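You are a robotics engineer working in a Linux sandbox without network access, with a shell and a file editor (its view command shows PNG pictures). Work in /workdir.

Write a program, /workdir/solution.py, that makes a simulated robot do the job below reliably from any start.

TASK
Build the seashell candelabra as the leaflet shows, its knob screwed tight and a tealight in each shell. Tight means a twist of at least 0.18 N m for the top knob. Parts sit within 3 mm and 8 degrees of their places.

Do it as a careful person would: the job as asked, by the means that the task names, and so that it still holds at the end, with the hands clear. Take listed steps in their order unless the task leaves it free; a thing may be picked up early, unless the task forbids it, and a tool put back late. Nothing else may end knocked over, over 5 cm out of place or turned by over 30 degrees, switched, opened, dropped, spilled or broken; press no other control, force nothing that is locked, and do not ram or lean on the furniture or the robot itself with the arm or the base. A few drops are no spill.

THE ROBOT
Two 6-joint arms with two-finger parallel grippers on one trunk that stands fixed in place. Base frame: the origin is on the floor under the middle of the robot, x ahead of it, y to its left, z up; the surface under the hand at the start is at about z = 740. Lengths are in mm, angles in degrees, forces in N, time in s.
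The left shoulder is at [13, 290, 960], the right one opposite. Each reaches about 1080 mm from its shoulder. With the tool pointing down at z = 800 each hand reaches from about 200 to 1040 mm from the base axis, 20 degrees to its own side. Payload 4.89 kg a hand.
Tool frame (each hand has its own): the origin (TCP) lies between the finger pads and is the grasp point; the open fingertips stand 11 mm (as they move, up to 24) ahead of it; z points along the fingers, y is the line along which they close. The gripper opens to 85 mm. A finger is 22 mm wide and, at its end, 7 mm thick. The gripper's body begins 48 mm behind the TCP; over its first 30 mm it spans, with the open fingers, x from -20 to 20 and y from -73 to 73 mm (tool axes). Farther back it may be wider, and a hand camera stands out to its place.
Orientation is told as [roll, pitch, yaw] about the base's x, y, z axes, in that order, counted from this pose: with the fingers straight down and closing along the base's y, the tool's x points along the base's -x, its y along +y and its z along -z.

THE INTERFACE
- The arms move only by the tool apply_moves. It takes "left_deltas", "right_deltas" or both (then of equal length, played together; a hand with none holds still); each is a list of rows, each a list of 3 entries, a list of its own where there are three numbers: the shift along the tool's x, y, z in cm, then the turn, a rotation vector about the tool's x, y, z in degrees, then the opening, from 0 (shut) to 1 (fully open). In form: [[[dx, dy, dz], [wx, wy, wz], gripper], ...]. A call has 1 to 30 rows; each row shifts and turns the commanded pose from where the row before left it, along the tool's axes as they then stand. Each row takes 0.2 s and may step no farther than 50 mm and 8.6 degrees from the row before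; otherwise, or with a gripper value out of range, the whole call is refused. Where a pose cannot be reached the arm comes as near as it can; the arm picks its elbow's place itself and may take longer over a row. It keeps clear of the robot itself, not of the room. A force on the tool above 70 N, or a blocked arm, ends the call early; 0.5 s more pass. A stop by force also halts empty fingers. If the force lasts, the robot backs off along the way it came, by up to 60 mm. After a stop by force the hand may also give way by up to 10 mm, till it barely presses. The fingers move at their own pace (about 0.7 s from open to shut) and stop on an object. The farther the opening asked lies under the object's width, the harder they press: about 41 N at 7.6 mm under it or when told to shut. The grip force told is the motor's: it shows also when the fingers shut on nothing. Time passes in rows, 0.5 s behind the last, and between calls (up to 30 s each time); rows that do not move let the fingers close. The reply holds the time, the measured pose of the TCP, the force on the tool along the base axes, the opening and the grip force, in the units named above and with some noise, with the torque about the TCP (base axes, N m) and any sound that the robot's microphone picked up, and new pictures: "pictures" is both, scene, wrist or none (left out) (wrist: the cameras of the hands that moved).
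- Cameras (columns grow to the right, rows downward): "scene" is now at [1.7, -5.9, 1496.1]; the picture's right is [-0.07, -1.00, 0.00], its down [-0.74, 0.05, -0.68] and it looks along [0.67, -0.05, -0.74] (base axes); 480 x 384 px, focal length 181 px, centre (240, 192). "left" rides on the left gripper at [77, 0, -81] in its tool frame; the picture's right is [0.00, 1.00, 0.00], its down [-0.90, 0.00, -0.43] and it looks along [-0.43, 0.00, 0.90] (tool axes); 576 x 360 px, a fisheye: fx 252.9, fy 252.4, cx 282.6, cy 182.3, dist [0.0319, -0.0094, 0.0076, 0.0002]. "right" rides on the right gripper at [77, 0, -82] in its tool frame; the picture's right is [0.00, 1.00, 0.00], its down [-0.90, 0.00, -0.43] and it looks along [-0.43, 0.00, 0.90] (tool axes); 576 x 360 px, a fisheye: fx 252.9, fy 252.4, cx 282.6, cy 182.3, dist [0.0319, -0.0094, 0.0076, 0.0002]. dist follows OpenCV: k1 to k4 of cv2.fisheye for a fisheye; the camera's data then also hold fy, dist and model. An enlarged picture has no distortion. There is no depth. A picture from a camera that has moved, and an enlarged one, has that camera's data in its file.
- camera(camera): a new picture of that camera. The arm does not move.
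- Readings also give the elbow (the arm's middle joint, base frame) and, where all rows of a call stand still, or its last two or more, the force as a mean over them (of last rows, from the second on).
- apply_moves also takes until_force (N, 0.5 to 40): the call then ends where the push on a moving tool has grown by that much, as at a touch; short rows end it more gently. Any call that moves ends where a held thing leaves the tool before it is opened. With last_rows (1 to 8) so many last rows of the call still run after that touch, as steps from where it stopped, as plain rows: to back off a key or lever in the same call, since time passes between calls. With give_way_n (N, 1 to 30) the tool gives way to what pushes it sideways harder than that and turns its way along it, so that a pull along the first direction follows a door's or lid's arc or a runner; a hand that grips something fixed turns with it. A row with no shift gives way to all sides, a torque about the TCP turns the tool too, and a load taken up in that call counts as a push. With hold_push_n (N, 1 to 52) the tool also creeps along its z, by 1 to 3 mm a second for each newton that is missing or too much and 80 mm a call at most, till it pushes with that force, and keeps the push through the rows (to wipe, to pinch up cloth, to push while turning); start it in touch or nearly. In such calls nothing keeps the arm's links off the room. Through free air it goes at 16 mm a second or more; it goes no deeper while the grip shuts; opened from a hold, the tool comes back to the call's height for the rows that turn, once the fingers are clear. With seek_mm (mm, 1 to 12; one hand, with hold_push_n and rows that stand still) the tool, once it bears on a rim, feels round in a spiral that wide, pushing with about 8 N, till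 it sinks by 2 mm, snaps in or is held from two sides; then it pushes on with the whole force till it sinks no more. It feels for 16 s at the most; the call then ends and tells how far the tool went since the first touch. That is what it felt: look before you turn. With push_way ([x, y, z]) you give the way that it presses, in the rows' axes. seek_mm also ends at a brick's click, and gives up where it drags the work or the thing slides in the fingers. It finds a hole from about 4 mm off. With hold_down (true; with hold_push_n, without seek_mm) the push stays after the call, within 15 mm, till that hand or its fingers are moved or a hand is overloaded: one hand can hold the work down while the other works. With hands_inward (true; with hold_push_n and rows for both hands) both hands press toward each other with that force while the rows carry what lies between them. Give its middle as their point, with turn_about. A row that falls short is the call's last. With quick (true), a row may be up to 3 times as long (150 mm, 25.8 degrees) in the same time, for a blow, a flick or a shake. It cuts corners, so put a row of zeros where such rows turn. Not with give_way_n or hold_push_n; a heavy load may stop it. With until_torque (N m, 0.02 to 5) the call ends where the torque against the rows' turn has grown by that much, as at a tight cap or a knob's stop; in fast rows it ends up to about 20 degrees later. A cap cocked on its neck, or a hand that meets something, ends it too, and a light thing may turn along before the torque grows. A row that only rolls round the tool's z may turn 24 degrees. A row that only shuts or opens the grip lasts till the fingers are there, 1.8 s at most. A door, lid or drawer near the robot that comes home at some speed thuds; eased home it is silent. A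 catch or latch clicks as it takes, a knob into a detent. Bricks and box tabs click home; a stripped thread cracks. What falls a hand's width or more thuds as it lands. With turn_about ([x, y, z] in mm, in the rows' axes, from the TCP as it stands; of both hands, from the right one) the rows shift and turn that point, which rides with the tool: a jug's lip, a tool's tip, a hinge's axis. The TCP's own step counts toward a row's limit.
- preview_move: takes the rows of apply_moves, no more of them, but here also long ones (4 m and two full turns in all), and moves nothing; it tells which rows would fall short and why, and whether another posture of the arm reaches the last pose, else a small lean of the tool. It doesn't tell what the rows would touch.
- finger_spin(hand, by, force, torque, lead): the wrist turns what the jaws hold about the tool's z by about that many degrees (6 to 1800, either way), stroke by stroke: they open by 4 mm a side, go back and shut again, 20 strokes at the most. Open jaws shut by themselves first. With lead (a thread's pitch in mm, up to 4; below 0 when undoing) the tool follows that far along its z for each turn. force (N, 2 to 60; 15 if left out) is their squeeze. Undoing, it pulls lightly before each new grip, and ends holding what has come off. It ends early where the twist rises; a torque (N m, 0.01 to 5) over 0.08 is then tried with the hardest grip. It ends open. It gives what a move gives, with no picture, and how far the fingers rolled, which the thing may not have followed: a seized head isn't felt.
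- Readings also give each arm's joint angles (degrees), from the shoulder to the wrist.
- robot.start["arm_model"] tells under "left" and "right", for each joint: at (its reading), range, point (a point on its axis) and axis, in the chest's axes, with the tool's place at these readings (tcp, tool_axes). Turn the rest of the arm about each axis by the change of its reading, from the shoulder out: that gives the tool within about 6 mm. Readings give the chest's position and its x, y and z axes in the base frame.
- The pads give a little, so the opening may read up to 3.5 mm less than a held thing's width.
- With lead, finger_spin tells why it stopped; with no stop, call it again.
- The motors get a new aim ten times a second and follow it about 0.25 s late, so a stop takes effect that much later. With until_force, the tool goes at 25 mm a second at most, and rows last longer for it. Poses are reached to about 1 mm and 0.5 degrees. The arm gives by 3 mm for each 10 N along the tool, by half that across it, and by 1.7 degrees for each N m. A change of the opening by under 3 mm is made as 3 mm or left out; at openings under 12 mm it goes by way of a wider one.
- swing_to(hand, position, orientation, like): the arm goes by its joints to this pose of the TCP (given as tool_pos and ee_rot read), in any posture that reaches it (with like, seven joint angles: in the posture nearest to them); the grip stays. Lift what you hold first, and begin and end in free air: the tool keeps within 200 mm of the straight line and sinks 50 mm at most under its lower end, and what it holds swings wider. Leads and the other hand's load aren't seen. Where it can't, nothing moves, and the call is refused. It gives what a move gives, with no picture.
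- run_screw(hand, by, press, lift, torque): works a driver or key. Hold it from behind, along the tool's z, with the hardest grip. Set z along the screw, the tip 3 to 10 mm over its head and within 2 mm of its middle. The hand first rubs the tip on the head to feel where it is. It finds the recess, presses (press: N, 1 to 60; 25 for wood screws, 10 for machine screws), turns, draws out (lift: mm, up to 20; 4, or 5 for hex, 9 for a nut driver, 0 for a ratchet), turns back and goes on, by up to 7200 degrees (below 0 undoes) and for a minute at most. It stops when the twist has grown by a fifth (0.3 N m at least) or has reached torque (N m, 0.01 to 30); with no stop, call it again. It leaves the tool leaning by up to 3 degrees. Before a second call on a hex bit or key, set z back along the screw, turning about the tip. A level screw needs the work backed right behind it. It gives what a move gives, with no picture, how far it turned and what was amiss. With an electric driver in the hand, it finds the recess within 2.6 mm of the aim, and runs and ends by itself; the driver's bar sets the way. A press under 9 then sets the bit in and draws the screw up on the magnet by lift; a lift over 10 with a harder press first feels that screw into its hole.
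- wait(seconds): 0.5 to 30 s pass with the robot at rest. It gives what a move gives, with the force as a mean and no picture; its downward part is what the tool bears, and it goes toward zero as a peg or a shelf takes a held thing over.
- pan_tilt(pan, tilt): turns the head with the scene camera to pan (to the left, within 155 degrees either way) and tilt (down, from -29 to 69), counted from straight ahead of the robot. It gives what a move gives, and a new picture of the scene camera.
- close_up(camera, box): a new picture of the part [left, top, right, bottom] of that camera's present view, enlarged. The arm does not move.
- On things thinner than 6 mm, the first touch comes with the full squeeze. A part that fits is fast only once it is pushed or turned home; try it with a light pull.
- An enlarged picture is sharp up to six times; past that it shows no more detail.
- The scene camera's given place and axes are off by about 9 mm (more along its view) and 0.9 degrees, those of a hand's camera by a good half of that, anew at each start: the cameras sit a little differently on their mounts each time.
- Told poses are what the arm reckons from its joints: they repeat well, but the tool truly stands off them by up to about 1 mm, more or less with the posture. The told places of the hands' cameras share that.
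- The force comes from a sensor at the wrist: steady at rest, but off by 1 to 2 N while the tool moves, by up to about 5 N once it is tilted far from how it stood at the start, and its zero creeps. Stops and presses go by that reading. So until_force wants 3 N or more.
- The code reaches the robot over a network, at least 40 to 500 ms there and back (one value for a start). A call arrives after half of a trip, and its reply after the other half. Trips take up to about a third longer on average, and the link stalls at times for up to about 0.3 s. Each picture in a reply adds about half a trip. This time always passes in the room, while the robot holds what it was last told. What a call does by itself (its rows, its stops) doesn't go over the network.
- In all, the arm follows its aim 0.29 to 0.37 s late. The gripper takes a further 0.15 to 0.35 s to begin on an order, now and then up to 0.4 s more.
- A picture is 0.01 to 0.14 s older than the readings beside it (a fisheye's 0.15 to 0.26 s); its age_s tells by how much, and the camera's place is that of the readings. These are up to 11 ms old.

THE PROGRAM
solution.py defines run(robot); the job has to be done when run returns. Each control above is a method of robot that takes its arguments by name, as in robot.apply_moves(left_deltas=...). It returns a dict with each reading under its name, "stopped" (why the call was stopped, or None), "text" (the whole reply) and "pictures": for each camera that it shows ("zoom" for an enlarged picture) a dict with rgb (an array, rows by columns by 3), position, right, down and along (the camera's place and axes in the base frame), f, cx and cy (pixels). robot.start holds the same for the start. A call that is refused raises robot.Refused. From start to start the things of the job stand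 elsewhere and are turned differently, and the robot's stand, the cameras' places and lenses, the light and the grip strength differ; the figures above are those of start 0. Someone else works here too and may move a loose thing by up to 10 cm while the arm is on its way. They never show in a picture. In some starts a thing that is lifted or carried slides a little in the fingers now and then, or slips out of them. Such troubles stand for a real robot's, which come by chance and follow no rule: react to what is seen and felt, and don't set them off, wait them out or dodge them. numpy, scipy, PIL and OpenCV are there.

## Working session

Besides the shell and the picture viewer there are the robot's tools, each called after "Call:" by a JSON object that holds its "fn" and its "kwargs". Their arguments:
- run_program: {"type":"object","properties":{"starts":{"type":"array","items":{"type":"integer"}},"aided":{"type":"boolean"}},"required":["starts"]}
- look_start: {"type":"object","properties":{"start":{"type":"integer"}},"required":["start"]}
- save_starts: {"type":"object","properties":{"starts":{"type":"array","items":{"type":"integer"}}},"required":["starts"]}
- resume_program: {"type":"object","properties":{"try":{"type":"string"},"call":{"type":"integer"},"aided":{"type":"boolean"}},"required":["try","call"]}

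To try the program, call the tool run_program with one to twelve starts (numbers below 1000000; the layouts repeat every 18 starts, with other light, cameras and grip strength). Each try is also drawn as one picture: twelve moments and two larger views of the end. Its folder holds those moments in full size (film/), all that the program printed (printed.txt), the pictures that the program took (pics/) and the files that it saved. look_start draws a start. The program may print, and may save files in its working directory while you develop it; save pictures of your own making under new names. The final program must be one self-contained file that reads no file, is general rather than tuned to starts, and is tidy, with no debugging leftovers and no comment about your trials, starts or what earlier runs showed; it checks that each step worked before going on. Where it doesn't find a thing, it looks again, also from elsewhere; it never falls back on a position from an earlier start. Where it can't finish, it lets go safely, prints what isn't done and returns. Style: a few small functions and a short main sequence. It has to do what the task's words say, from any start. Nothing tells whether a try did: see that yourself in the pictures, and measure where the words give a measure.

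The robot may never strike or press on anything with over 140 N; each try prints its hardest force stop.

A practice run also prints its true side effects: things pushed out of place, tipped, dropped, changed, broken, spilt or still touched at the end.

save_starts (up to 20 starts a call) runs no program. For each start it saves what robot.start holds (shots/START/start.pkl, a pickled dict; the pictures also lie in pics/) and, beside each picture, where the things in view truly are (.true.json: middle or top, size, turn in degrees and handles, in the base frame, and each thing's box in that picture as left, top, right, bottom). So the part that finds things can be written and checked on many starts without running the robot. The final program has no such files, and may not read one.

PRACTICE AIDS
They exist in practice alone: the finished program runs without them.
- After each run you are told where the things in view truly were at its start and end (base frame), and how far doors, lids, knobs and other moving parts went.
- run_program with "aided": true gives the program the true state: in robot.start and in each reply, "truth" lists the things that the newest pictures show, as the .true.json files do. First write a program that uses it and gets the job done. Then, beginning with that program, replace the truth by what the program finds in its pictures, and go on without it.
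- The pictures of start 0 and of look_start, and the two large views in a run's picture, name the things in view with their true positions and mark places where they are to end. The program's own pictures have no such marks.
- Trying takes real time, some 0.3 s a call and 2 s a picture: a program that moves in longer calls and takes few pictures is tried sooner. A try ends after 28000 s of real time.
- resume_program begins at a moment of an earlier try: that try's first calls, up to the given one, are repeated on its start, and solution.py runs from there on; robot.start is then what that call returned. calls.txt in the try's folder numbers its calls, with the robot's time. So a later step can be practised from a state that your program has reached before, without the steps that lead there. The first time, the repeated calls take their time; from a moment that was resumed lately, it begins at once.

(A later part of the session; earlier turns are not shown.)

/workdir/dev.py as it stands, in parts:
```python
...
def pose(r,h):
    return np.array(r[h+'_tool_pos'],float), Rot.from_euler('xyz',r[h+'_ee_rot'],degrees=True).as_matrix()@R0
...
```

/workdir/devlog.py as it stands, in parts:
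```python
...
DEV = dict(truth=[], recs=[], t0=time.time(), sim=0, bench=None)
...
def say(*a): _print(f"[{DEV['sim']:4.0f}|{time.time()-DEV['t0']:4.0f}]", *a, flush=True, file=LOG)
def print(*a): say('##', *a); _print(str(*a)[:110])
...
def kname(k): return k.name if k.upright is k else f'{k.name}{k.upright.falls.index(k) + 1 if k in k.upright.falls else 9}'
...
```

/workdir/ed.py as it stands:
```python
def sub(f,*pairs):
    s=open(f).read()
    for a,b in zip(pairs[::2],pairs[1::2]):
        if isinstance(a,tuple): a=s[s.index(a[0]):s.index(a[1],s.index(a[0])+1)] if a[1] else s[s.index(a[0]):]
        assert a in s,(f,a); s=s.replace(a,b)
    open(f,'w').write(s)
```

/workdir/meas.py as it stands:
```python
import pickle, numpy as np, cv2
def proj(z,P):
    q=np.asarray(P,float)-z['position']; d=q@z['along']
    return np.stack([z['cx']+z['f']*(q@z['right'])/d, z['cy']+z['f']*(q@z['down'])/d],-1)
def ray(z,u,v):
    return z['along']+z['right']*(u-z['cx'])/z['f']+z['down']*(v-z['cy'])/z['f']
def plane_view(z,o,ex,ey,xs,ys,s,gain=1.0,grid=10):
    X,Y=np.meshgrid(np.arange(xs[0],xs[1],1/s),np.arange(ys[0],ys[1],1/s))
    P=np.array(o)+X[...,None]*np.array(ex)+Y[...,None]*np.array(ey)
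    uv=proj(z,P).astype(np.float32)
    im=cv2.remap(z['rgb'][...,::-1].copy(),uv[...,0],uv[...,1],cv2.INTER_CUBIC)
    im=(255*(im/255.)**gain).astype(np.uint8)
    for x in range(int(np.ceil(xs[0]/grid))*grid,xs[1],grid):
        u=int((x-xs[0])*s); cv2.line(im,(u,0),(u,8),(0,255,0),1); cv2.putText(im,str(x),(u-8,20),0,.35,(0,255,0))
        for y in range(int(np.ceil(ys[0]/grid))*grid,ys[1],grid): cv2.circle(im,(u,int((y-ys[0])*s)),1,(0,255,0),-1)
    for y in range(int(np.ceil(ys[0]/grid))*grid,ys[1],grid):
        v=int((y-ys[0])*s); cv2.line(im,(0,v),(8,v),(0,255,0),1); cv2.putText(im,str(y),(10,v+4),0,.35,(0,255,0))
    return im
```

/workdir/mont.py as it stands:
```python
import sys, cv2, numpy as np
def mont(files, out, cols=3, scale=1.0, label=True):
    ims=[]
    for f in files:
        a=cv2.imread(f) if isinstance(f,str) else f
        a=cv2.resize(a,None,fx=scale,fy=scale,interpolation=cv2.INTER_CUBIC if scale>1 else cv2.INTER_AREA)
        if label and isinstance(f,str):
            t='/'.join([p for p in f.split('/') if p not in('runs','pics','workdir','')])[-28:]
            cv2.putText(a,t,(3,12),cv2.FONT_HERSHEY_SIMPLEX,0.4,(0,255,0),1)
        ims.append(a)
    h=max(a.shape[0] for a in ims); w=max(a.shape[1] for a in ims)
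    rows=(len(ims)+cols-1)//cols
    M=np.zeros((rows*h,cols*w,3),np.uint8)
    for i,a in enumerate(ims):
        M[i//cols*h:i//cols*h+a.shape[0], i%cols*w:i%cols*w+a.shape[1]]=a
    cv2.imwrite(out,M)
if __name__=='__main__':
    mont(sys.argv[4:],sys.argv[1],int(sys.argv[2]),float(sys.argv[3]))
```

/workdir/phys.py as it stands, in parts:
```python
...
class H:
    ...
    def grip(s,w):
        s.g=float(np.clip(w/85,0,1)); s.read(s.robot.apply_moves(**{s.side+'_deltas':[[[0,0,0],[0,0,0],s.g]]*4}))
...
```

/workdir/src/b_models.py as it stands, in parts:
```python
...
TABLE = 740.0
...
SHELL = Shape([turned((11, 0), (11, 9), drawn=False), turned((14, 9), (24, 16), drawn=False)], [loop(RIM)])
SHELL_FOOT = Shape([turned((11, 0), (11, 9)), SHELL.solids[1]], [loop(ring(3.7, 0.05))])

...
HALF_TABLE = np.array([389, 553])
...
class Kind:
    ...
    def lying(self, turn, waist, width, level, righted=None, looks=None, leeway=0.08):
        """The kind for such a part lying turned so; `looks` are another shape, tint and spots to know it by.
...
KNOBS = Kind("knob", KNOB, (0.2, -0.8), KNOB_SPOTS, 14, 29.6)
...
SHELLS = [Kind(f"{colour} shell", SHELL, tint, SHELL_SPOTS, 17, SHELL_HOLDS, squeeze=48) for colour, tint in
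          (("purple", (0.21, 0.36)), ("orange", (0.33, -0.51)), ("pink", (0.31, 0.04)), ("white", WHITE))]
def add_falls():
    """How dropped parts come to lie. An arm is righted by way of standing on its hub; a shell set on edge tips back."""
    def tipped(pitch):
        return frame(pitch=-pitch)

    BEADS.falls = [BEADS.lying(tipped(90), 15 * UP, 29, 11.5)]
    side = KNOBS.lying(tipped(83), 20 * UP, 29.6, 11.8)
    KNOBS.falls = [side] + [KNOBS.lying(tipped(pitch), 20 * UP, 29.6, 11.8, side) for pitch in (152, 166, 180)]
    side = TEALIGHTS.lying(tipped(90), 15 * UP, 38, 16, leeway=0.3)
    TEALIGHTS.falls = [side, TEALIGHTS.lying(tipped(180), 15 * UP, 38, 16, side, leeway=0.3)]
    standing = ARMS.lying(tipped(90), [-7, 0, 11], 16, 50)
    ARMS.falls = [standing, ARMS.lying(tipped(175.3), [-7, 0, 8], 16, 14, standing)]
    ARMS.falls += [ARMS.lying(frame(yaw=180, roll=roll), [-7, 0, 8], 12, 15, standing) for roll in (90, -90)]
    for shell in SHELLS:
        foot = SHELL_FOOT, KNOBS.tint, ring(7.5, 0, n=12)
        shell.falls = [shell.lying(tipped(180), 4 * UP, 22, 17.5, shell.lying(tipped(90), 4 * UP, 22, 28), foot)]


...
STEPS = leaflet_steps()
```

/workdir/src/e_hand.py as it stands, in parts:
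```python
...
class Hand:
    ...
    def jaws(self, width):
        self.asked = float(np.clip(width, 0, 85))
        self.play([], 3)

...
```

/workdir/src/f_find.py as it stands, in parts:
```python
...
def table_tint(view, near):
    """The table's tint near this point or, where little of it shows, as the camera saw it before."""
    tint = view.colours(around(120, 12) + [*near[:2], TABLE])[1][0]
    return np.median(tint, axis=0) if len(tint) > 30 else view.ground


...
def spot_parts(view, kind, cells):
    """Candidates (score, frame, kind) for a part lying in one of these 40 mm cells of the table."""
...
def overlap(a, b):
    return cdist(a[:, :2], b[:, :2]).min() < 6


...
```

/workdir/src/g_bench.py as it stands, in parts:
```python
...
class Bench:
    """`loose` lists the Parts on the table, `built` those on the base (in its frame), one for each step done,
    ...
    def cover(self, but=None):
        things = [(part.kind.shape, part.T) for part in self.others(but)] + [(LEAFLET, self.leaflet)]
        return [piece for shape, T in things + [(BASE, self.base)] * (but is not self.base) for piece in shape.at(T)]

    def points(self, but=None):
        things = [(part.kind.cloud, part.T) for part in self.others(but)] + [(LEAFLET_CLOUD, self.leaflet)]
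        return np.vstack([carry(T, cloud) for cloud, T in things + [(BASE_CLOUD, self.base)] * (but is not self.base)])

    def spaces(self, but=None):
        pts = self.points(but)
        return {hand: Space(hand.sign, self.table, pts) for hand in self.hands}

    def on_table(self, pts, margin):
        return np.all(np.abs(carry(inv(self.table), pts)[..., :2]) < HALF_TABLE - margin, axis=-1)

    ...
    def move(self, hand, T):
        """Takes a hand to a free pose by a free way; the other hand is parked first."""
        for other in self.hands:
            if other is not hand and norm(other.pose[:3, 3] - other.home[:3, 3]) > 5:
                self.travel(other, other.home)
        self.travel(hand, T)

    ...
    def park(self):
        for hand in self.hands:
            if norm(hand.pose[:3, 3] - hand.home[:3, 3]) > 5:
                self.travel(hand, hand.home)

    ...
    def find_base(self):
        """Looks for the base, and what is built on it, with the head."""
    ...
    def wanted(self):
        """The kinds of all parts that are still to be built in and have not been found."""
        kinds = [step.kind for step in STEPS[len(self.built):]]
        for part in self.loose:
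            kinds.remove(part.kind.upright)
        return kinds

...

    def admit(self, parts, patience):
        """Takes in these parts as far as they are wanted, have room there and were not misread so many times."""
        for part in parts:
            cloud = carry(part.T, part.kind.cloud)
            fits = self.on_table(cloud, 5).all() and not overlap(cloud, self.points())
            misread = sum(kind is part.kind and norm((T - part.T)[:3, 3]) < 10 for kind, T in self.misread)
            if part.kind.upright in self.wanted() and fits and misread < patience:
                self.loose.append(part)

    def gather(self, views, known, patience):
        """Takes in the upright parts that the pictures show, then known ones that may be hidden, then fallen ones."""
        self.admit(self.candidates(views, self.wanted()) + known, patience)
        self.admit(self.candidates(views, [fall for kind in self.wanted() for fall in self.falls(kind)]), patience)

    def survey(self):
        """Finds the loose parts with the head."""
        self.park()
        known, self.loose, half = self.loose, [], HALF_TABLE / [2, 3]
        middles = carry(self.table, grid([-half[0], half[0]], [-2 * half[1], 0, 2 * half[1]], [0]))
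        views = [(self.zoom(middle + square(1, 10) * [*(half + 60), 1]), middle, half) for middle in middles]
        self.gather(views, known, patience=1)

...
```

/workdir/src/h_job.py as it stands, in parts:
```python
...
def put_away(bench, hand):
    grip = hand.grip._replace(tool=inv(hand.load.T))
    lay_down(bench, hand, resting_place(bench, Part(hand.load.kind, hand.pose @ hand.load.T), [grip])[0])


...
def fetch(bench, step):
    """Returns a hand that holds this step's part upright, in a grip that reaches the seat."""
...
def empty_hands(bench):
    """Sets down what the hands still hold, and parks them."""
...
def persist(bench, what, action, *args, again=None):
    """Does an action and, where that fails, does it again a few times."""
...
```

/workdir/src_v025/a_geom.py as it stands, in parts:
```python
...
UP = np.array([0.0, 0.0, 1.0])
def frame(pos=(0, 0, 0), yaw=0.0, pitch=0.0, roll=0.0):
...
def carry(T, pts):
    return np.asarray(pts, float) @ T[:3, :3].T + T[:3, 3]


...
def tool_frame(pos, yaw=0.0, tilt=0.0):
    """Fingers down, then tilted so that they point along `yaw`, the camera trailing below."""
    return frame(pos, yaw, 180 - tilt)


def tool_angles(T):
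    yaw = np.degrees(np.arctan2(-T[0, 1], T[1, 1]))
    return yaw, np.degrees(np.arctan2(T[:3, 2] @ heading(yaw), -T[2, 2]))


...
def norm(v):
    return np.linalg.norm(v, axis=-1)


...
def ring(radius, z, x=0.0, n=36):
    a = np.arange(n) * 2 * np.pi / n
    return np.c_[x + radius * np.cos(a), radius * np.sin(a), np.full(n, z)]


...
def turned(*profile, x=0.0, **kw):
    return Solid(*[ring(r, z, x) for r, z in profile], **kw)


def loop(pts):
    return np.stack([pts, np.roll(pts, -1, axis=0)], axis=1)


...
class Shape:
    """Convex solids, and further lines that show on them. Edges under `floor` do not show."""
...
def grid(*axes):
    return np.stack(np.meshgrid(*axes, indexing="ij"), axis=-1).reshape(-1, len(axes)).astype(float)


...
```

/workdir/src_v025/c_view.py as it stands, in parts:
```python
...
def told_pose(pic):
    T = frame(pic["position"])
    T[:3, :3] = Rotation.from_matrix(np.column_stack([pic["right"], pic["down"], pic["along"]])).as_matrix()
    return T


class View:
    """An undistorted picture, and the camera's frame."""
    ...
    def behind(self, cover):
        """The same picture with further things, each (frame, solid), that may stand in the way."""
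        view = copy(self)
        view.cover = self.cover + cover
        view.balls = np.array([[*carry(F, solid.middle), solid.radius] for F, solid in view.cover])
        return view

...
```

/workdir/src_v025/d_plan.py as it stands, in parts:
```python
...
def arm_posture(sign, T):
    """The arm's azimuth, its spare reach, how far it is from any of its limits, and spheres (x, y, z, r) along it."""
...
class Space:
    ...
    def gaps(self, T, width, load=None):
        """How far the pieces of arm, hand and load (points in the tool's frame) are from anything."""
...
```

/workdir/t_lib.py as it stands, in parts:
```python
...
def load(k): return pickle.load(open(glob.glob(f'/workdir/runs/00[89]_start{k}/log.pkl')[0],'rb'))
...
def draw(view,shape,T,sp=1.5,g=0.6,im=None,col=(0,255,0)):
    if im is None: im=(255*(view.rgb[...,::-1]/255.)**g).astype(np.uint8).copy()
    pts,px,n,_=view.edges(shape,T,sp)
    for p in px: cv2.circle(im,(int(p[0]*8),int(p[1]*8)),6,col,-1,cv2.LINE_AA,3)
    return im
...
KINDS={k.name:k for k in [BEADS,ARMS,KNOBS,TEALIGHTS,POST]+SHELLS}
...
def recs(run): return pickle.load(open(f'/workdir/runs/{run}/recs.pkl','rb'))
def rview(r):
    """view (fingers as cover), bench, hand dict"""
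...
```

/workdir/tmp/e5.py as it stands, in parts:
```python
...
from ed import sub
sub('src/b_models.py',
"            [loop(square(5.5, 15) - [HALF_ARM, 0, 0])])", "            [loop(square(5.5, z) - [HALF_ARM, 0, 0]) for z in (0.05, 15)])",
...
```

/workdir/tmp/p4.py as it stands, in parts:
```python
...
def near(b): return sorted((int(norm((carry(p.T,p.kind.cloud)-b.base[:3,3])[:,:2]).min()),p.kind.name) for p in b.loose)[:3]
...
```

View /workdir/tmp/a.png

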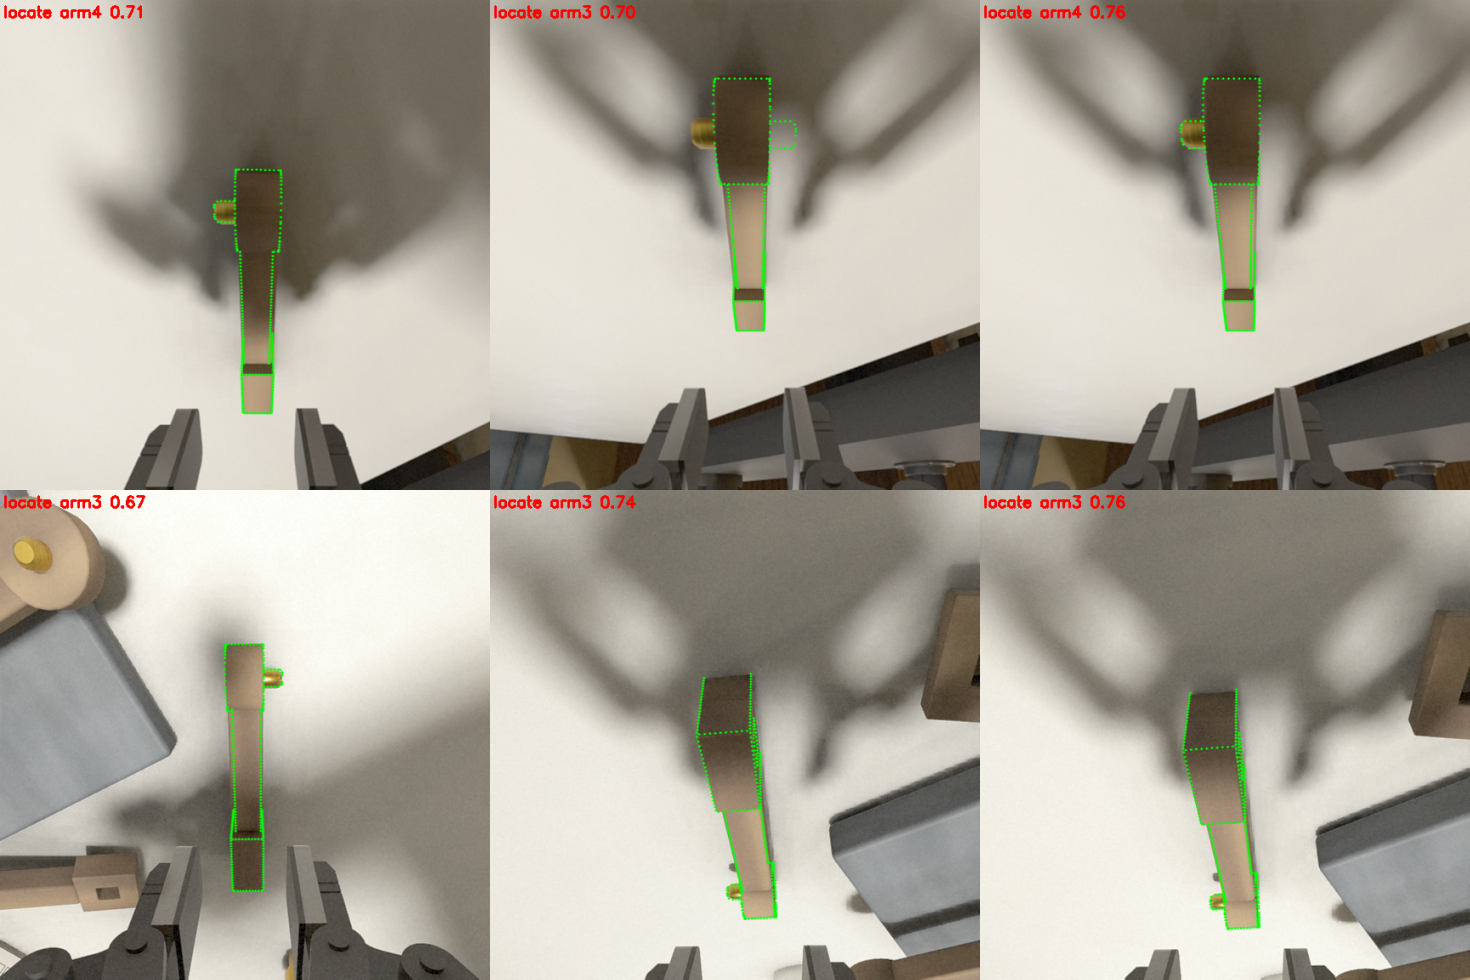

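```bash
cd /workdir && python3 - <<'E'
from ed import sub
sub('src/b_models.py',"SHELL_FOOT = Shape([turned((11, 0), (11, 9)), SHELL.solids[1]], [loop(ring(3.7, 0.05))])",
"SHELL_FOOT = Shape([turned((13, 0), (13, 10.5)), turned((15, 10.6), (24, 16), drawn=False)], [loop(ring(5.5, 0.05))])",
"[-7, 0, 8], 12, 15, standing)","[-7, 0, 8], 15, 15, standing)",
"""        foot = SHELL_FOOT, KNOBS.tint, ring(7.5, 0, n=12)
        shell.falls = [shell.lying(tipped(180), 4 * UP, 22, 17.5, shell.lying(tipped(90), 4 * UP, 22, 28), foot)]""",
"""        foot = SHELL_FOOT, shell.tint, ring(21, 13, n=16)
        shell.falls = [shell.lying(tipped(180), 4 * UP, 26, 16.5, shell.lying(tipped(90), 4 * UP, 26, 28), foot)]""")
E
cat runs/026_start410/pics/$(ls runs/026_start410/pics | grep json | tail -1); echo; grep -n " 13[78][0-9]\.\| 14[0-7][0-9]\." runs/026_start410/calls.txt | grep -v apply_moves | tr '\n' ';'; ls runs/026_start410/pics | grep png | tr '\n' ' ' | cut -c1-2500; grep -n "left the tool\|##" runs/025_start311/log.txt | cut -c1-150 | head
```

```text
{"position": [750.3, 126.6, 1035.2], "right": [0.0009, 1.0, 0.0015], "down": [0.7607, -0.0017, 0.6492], "along": [0.6492, 0.0005, -0.7607], "f": 358.7, "cx": 293.1, "cy": 328.4, "age_s": 0.241}
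425:425 1382.4 s camera;426:426 1385.1 s close_up;427:427 1385.8 s close_up;428:428 1386.0 s close_up;429:429 1386.3 s close_up;430:430 1386.5 s close_up;431:431 1386.8 s close_up;432:432 1387.1 s close_up;435:435 1401.9 s close_up;437:437 1406.3 s close_up;439:439 1410.7 s close_up;442:442 1420.3 s close_up;444:444 1425.1 s close_up;447:447 1432.7 s close_up;450:450 1438.7 s close_up;453:453 1447.4 s close_up;455:455 1451.9 s close_up;458:458 1461.1 s close_up;460:460 1465.3 s close_up;463:463 1471.6 s close_up;466:466 1477.2 s close_up;000_left.png 000_right.png 000_scene.png 006_scene.png 007_scene.png 008_zoom.png 011_zoom.png 013_zoom.png 016_zoom.png 020_zoom.png 022_zoom.png 025_zoom.png 027_zoom.png 028_scene.png 029_zoom.png 030_zoom.png 031_zoom.png 032_zoom.png 033_zoom.png 034_zoom.png 036_zoom.png 039_zoom.png 047_zoom.png 059_zoom.png 061_zoom.png 069_zoom.png 087_zoom.png 090_zoom.png 097_zoom.png 1000_zoom.png 1003_zoom.png 1005_zoom.png 1008_zoom.png 1011_zoom.png 1014_zoom.png 1016_zoom.png 1019_zoom.png 1021_zoom.png 1024_zoom.png 1027_zoom.png 1029_scene.png 1030_zoom.png 1031_zoom.png 1032_zoom.png 1033_zoom.png 1034_zoom.png 1035_zoom.png 1036_zoom.png 1037_scene.png 1039_zoom.png 1041_zoom.png 1043_zoom.png 1046_zoom.png 1048_zoom.png 1051_zoom.png 1054_zoom.png 1057_zoom.png 1059_zoom.png 1062_zoom.png 1064_zoom.png 1067_zoom.png 1070_zoom.png 107_zoom.png 109_zoom.png 118_scene.png 119_zoom.png 120_zoom.png 121_zoom.png 122_zoom.png 123_zoom.png 124_zoom.png 125_zoom.png 126_scene.png 128_zoom.png 137_scene.png 138_zoom.png 139_zoom.png 140_zoom.png 141_zoom.png 142_zoom.png 143_zoom.png 144_zoom.png 145_scene.png 147_zoom.png 149_zoom.png 163_zoom.png 170_zoom.png 183_zoom.png 186_zoom.png 194_scene.png 195_zoom.png 196_zoom.png 197_zoom.png 198_zoom.png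 199_zoom.png 200_zoom.png 201_zoom.png 202_scene.png 204_zoom.png 206_zoom.png 213_zoom.png 221_zoom.png 224_zoom.png 233_scene.png 234_zoom.png 235_zoom.png 236_zoom.png 237_zoom.png 238_zoom.png 239_zoom.png 240_zoom.png 241_scene.png 243_zoom.png 245_zoom.png 257_zoom.png 273_zoom.png 280_zoom.png 288_zoom.png 291_zoom.png 295_zoom.png 307_zoom.png 309_zoom.png 321_zoom.png 327_zoom.png 338_zoom.png 340_zoom.png 349_scene.png 350_zoom.png 351_zoom.png 352_zoom.png 353_zoom.png 354_zoom.png 355_zoom.png 356_zoom.png 357_scene.png 359_zoom.png 361_zoom.png 369_scene.png 370_zoom.png 371_zoom.png 372_zoom.png 373_zoom.png 374_zoom.png 375_zoom.png 376_zoom.png 377_scene.png 379_zoom.png 381_zoom.png 392_zoom.png 404_zoom.png 419_zoom.png 425_zoom.png 432_zoom.png 434_zoom.png 441_zoom.png 456_zoom.png 459_zoom.png 462_zoom.png 468_scene.png 469_zoom.png 470_zoom.png 471_zoom.png 472_zoom.png 473_zoom.png 474_zoom.png 475_zoom.png 476_scene.png 478_zoom.png 480_zoom.png 482_zoom.png 485_zoom.png 487_zoom.png 490_zoom.png 493_zoom.png 496_zoom.png 498_zoom.png 501_zoom.png 503_zoom.png 507_zoom.png 510_zoom.png 512_scene.png 513_zoom.png 514_zoom.png 515_zoom.png 516_zoom.png 517_zoom.png 518_zoom.png 519_zoom.png 5
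85:[ 763|1278]    ! apply_moves stopped in row 5 (right hand): the held thing left the tool; the commanded pose is now the measured one 
86:[ 763|1278] ## fitting the purple shell: the right hand was stopped on its way up: stopped in row 5 (right hand): the held thing left the tool; the
117:[ 937|1484]    ! apply_moves stopped in row 6 (right hand): the held thing left the tool; the commanded pose is now the measured one 
118:[ 937|1484] ## fitting the white shell: the right hand did not arrive: stopped in row 6 (right hand): the held thing left the tool; the commanded 
124:[ 971|1525] ## fitting the white shell: it does not lie where it was seen
130:[1008|1567] ## fitting the white shell: it does not lie where it was seen
136:[1045|1611] ## fitting the white shell: it does not lie where it was seen
142:[1083|1655] ## fitting the white shell: it does not lie where it was seen
148:[1120|1699] ## fitting the white shell: it does not lie where it was seen
154:[1157|1740] ## fitting the white shell: it does not lie where it was seen
```

```bash
cd /workdir && cat >> t_lib.py <<'E'
import json,os
def pic(run,n):
    f=f'/workdir/runs/{run}/pics/{n}'; j=json.load(open(f+'.json')); j['rgb']=cv2.imread(f+'.png')[...,::-1].copy(); return j
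def pics(run): return sorted((f[:-4] for f in os.listdir(f'/workdir/runs/{run}/pics') if f.endswith('.png')),key=lambda f:int(f.split('_')[0]))
def pview(run,n,r,R=None):
    """view of a saved picture, using the calibration in record r"""
    p=pic(run,n)
    if p['position'][2]>1400: return View(p,[q for q in R if q['tool'] is None][-1]['pose'])
    best=[]
    for side,h in zip(('left','right'),r['hands']):
        best.append(h)
    P=told_pose(p); s0=[pic(run,'000_'+s) for s in ('left','right')]
    return p,P
E
cat > tmp/g2.py <<'E'
import sys; sys.path.insert(0,'/workdir')
from t_lib import *
run,colour,after=sys.argv[1],sys.argv[2],int(sys.argv[3])
R=recs(run); r=[q for q in R if q['tool'] is None][-1]; v,b,h=rview(r); b.loose=[p for p in b.loose if colour not in p.kind.name]
names=[n for n in pics(run) if int(n.split('_')[0])>=after]; k=[i for i,n in enumerate(names) if 'scene' in n][0]
names=[n for n in names[k+1:k+9] if 'zoom' in n][1:7]
half=HALF_TABLE/[2,3]; middles=carry(b.table,grid([-half[0],half[0]],[-2*half[1],0,2*half[1]],[0]))
cells=carry(b.table,grid(np.arange(-360,361,40),np.arange(-520,521,40),[0])); ims=[]
for n,m in zip(names,middles):
    v=View(pic(run,n),r['pose']).behind(b.cover()); own=[(c,table_tint(v,c)) for c in cells if np.all(np.abs(c-m)[:2]<=half)]; im=None
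    for kn in (colour+' shell',colour+' shell1'):
        hits=sorted(spot_parts(v,KINDS[kn],own),key=lambda h:-h[0])[:3]
        print(n,kn,[(round(float(s),2),*T[:2,3].round().astype(int).tolist()) for s,T,_ in hits])
        for s,T,kk in hits[:1]: im=draw(v,kk.shape,T,3,im=im,col=(0,255,0) if kn[-1]=='1' else (0,0,255))
    ims.append(im if im is not None else v.rgb[...,::-1].copy())
mont(ims,'/workdir/tmp/a.png',3,1)
E
python3 tmp/g2.py 026_start402 purple 330; python3 tmp/g2.py 026_start410 purple 468; cp tmp/a.png tmp/a1.png; python3 tmp/g2.py 025_start311 white 400; grep -n "" runs/025_start311/printed.txt | tail -3
```

```text
339_zoom purple shell []
339_zoom purple shell1 []
341_zoom purple shell []
341_zoom purple shell1 []
349_zoom purple shell []
349_zoom purple shell1 []
350_zoom purple shell []
350_zoom purple shell1 []
351_zoom purple shell []
351_zoom purple shell1 []
352_zoom purple shell []
352_zoom purple shell1 []
470_zoom purple shell []
470_zoom purple shell1 []
471_zoom purple shell []
471_zoom purple shell1 []
472_zoom purple shell []
472_zoom purple shell1 []
473_zoom purple shell []
473_zoom purple shell1 []
474_zoom purple shell [(0.69, 815, -100), (0.49, 814, -104), (0.45, 809, -98)]
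474_zoom purple shell1 [(0.77, 831, -102), (0.48, 830, -104), (0.25, 804, -88)]
475_zoom purple shell []
475_zoom purple shell1 []
414_zoom white shell [(0.52, 681, -391), (0.51, 680, -488), (0.51, 685, -480)]
414_zoom white shell1 [(0.42, 684, -398), (0.41, 767, -405), (0.39, 688, -484)]
415_zoom white shell [(0.66, 762, -14), (0.64, 770, 82), (0.43, 741, 41)]
415_zoom white shell1 [(0.74, 575, -189), (0.74, 574, -188), (0.59, 753, -27)]
416_zoom white shell [(0.34, 418, 455)]
416_zoom white shell1 []
417_zoom white shell [(0.53, 890, -493), (0.52, 890, -493), (0.37, 1133, -577)]
417_zoom white shell1 [(0.36, 1146, -589), (0.35, 1149, -310), (0.34, 900, -497)]
418_zoom white shell [(0.73, 822, -54), (0.63, 1030, -78), (0.62, 951, -11)]
418_zoom white shell1 [(0.47, 1022, 107), (0.44, 952, -84), (0.38, 822, -60)]
419_zoom white shell [(0.44, 1036, 138), (0.4, 1130, 459), (0.39, 991, 123)]
419_zoom white shell1 [(0.38, 846, 124), (0.36, 847, 124), (0.32, 998, 131)]
15:fitting the white shell: it does not lie where it was seen
16:fitting the white shell: it does not lie where it was seen
17:fitting the white shell failed. Not fitted: white shell, tealight, tealight, tealight, tealight.
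```

View /workdir/tmp/a.png

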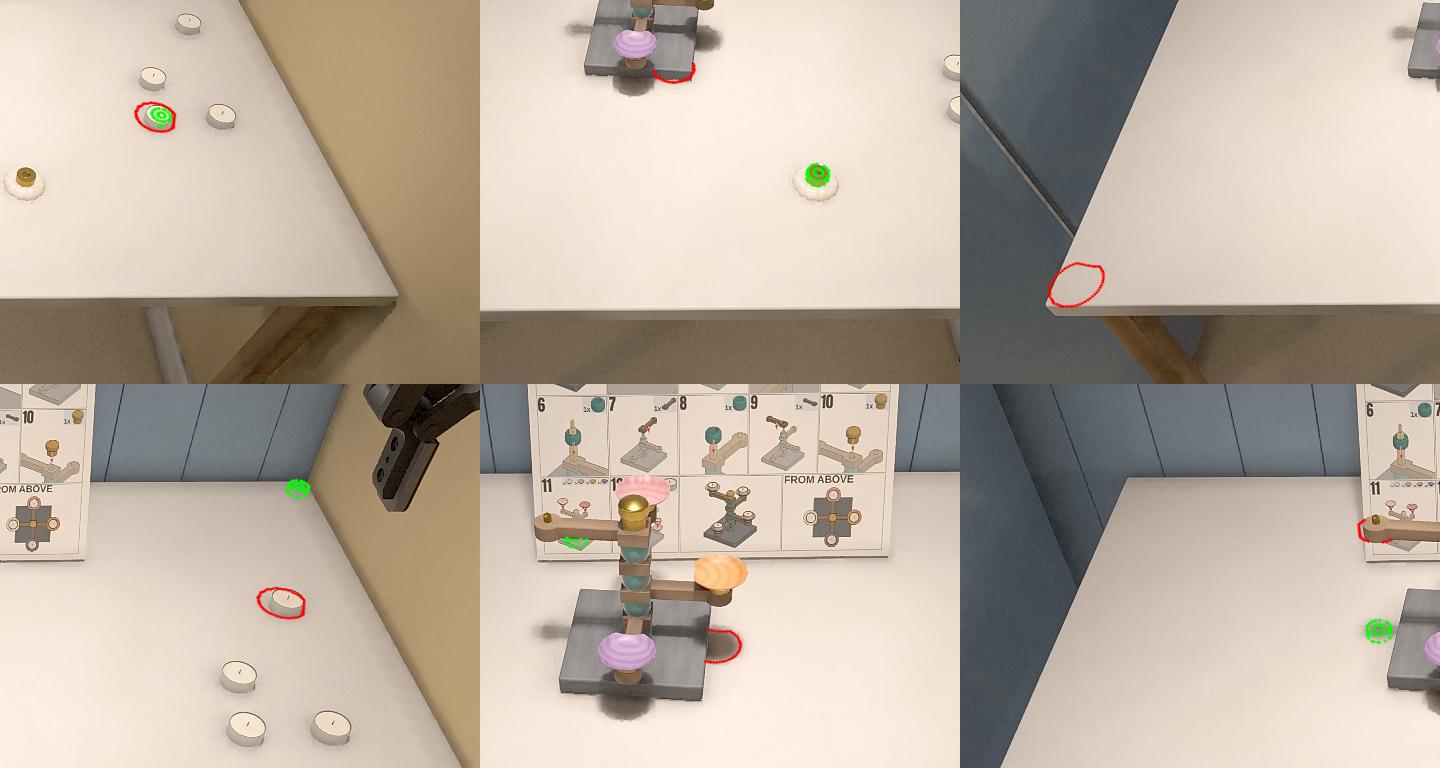

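```bash
cd /workdir && grep -H "^\[.*## .*\(left the tool\|slipped\|shifted too far\)" runs/0{18,19,2[0-6]}_start*/log.txt runs/018_start*/printed.txt 2>/dev/null | sed 's/runs\///; s/\/log.txt//; s/the commanded.*//; s/the held thing left the tool//' | cut -c1-170; python3 - <<'E'
from ed import sub
sub('/workdir/src/g_bench.py',('    def admit(self','    def gather('),'''    def has_room(self, part):
        """Whether a part can lie there; a dropped one may touch others, lie under an arm or jut over the edge."""
        cloud, others = part.kind.cloud, self.points()
        if part.kind.upright in self.dropped:
            cloud, others = 0.6 * cloud, others[others[:, 2] < TABLE + 30]
        return self.on_table(carry(part.T, cloud), 5).all() and not overlap(carry(part.T, cloud), others)

    def admit(self, parts, patience):
        """Takes in these parts as far as they are wanted, have room there and were not misread so many times."""
        for part in parts:
            misread = sum(kind is part.kind and norm((T - part.T)[:3, 3]) < 10 for kind, T in self.misread)
            if part.kind.upright in self.wanted() and misread < patience and self.has_room(part):
                self.loose.append(part)

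''')
E
sed -n '/def has_room/,/def survey/p' src/g_bench.py
```

```text
019_start123:[ 804|1259] ## fitting the white shell: the right hand was stopped on its way up: stopped in row 6 (right hand): ; 
023_start210:[1104|1523] ## fitting the orange shell: the right hand was stopped on its way up: stopped in row 6 (right hand): ; 
023_start216:[1218|1666] ## fitting the tealight: the right hand did not arrive: stopped in row 9 (right hand): ; 
025_start307:[ 377| 576] ## fitting the arm: the left hand was stopped on its way up: stopped in row 4 (left hand): ; 
025_start310:[ 918|1442] ## fitting the tealight: the right hand was stopped on its way up: stopped in row 7 (right hand): ; 
025_start310:[ 947|1475] ## fitting the tealight: the right hand was stopped on its way up: stopped in row 5 (right hand): ; 
025_start311:[ 763|1278] ## fitting the purple shell: the right hand was stopped on its way up: stopped in row 5 (right hand): ; 
025_start311:[ 937|1484] ## fitting the white shell: the right hand did not arrive: stopped in row 6 (right hand): ; 
025_start316:[ 476| 719] ## fitting the knob: the right hand was stopped on its way up: stopped in row 7 (right hand): ; 
025_start316:[ 967|1517] ## fitting the tealight: the right hand was stopped on its way up: stopped in row 6 (right hand): ; 
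026_start402:[ 724|1191] ## fitting the knob: the left hand was stopped on its way up: stopped in row 5 (left hand): ; 
026_start410:[1376|2756] ## fitting the purple shell: the right hand was stopped on its way up: stopped in row 7 (right hand): ; 
    def has_room(self, part):
        """Whether a part can lie there; a dropped one may touch others, lie under an arm or jut over the edge."""
        cloud, others = part.kind.cloud, self.points()
        if part.kind.upright in self.dropped:
            cloud, others = 0.6 * cloud, others[others[:, 2] < TABLE + 30]
        return self.on_table(carry(part.T, cloud), 5).all() and not overlap(carry(part.T, cloud), others)

    def admit(self, parts, patience):
        """Takes in these parts as far as they are wanted, have room there and were not misread so many times."""
        for part in parts:
            misread = sum(kind is part.kind and norm((T - part.T)[:3, 3]) < 10 for kind, T in self.misread)
            if part.kind.upright in self.wanted() and misread < patience and self.has_room(part):
                self.loose.append(part)

    def gather(self, views, known, patience):
        """Takes in the upright parts that the pictures show, then known ones that may be hidden, then fallen ones."""
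        self.admit(self.candidates(views, self.wanted()) + known, patience)
        self.admit(self.candidates(views, [fall for kind in self.wanted() for fall in self.falls(kind)]), patience)

    def survey(self):
```

```bash
cd /workdir && nproc && cat build.py && cat > tmp/x_right.py <<'E'

# ---- experiment: drop a part so that it flips, then fetch it again
def truth_of(kind, near):
    ts = [t for t in DEV['truth'] if kind.name.split()[-1] in t['name']]
    return [(*map(int, t['centre']), t['tilt']) for t in sorted(ts, key=lambda t: norm(np.array(t['centre'][:2]) - near[:2]))[:1]]
def drop(bench, hand, rng):
    yaw, tilt = tool_angles(hand.pose); space = bench.spaces()[hand]
    way = np.array([620, np.sign(hand.pose[1, 3]) * 200, 0]) - hand.pose[:3, 3] * [1, 1, 0]
    for _ in range(60):
        t = tilt + rng.choice([-1, 1]) * rng.uniform(55, 70)
        T = tool_frame(hand.pose[:3, 3] + rng.uniform(60, 90) * UP + way * rng.uniform(0, .6), yaw, t)
        if abs(t) < 70 and arm_posture(hand.sign, T).slack > 0 and space.gaps(T, 85).min() > 15: break
    else: return None
    bench.move(hand, T); hand.jaws(hand.grip.hold.width + 12); return T[:3, 3]
_turn = turn_over
def turn_over(bench, hand):
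    say('TURN', kname(hand.load.kind), 'opening', hand.opening); k = hand.load.kind
    _turn(bench, hand); bench.robot.camera(camera='scene'); say('  after turn', [(kname(p.kind), *p.T[:2, 3].round().astype(int).tolist()) for p in bench.loose if p.kind.upright is k.upright], [(*map(int, t['centre']), t['tilt']) for t in DEV['truth'] if k.name.split()[-1] in t['name']])
def _run(robot):
    bench = Bench(robot); rng = np.random.default_rng(int(abs(robot.start['left_tool_pos'][0] * 10)))
    persist(bench, 'cal', Bench.calibrate); bench.find_base(); bench.survey()
    for kind in [SHELLS[3], SHELLS[rng.integers(3)], SHELLS[3]]:
        step = STEPS[1]._replace(kind=kind, seat=frame([-85, 0, 57], 180), drop=8)
        try:
            hand = fetch(bench, step); at = drop(bench, hand, rng)
        except Trouble as t:
            print('before', t); empty_hands(bench); continue
        if at is None: put_away(bench, hand); continue
        for attempt in range(4):
            try:
                empty_hands(bench)
                if attempt == 0: robot.camera(camera='scene'); lay = truth_of(kind, at)
                bench.survey(); say('have', [(kname(p.kind), *p.T[:2, 3].round().astype(int).tolist()) for p in bench.loose if p.kind.upright is kind], lay)
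                hand = fetch(bench, step); put_away(bench, hand); spot = bench.loose[-1].T[:3, 3]
                bench.park(); robot.camera(camera='scene'); print('OK', kind.name, lay, attempt, truth_of(kind, spot)); break
            except Trouble as t: say('##', kind.name, t)
        else: print('FAILED', kind.name, lay)
    empty_hands(bench)
E
python3 build.py dev tmp/x_right.py && python3 -c "import solution"
```

```text
2
import glob,sys
s=''.join(open(f).read() for f in sorted(glob.glob('/workdir/src/*.py')))
if 'dev' in sys.argv: s=s.replace('    return (after, slid(', '    DEV["load"] = before, after, slid(start + x)\n    return (after, slid(')+open('/workdir/devlog.py').read()
for a in sys.argv[1:]:
    if a.endswith('.py'): s+=open(a).read()
compile(s,'solution.py','exec'); open('/workdir/solution.py','w').write(s); print(len(s.splitlines()),'lines')
1550 lines
```

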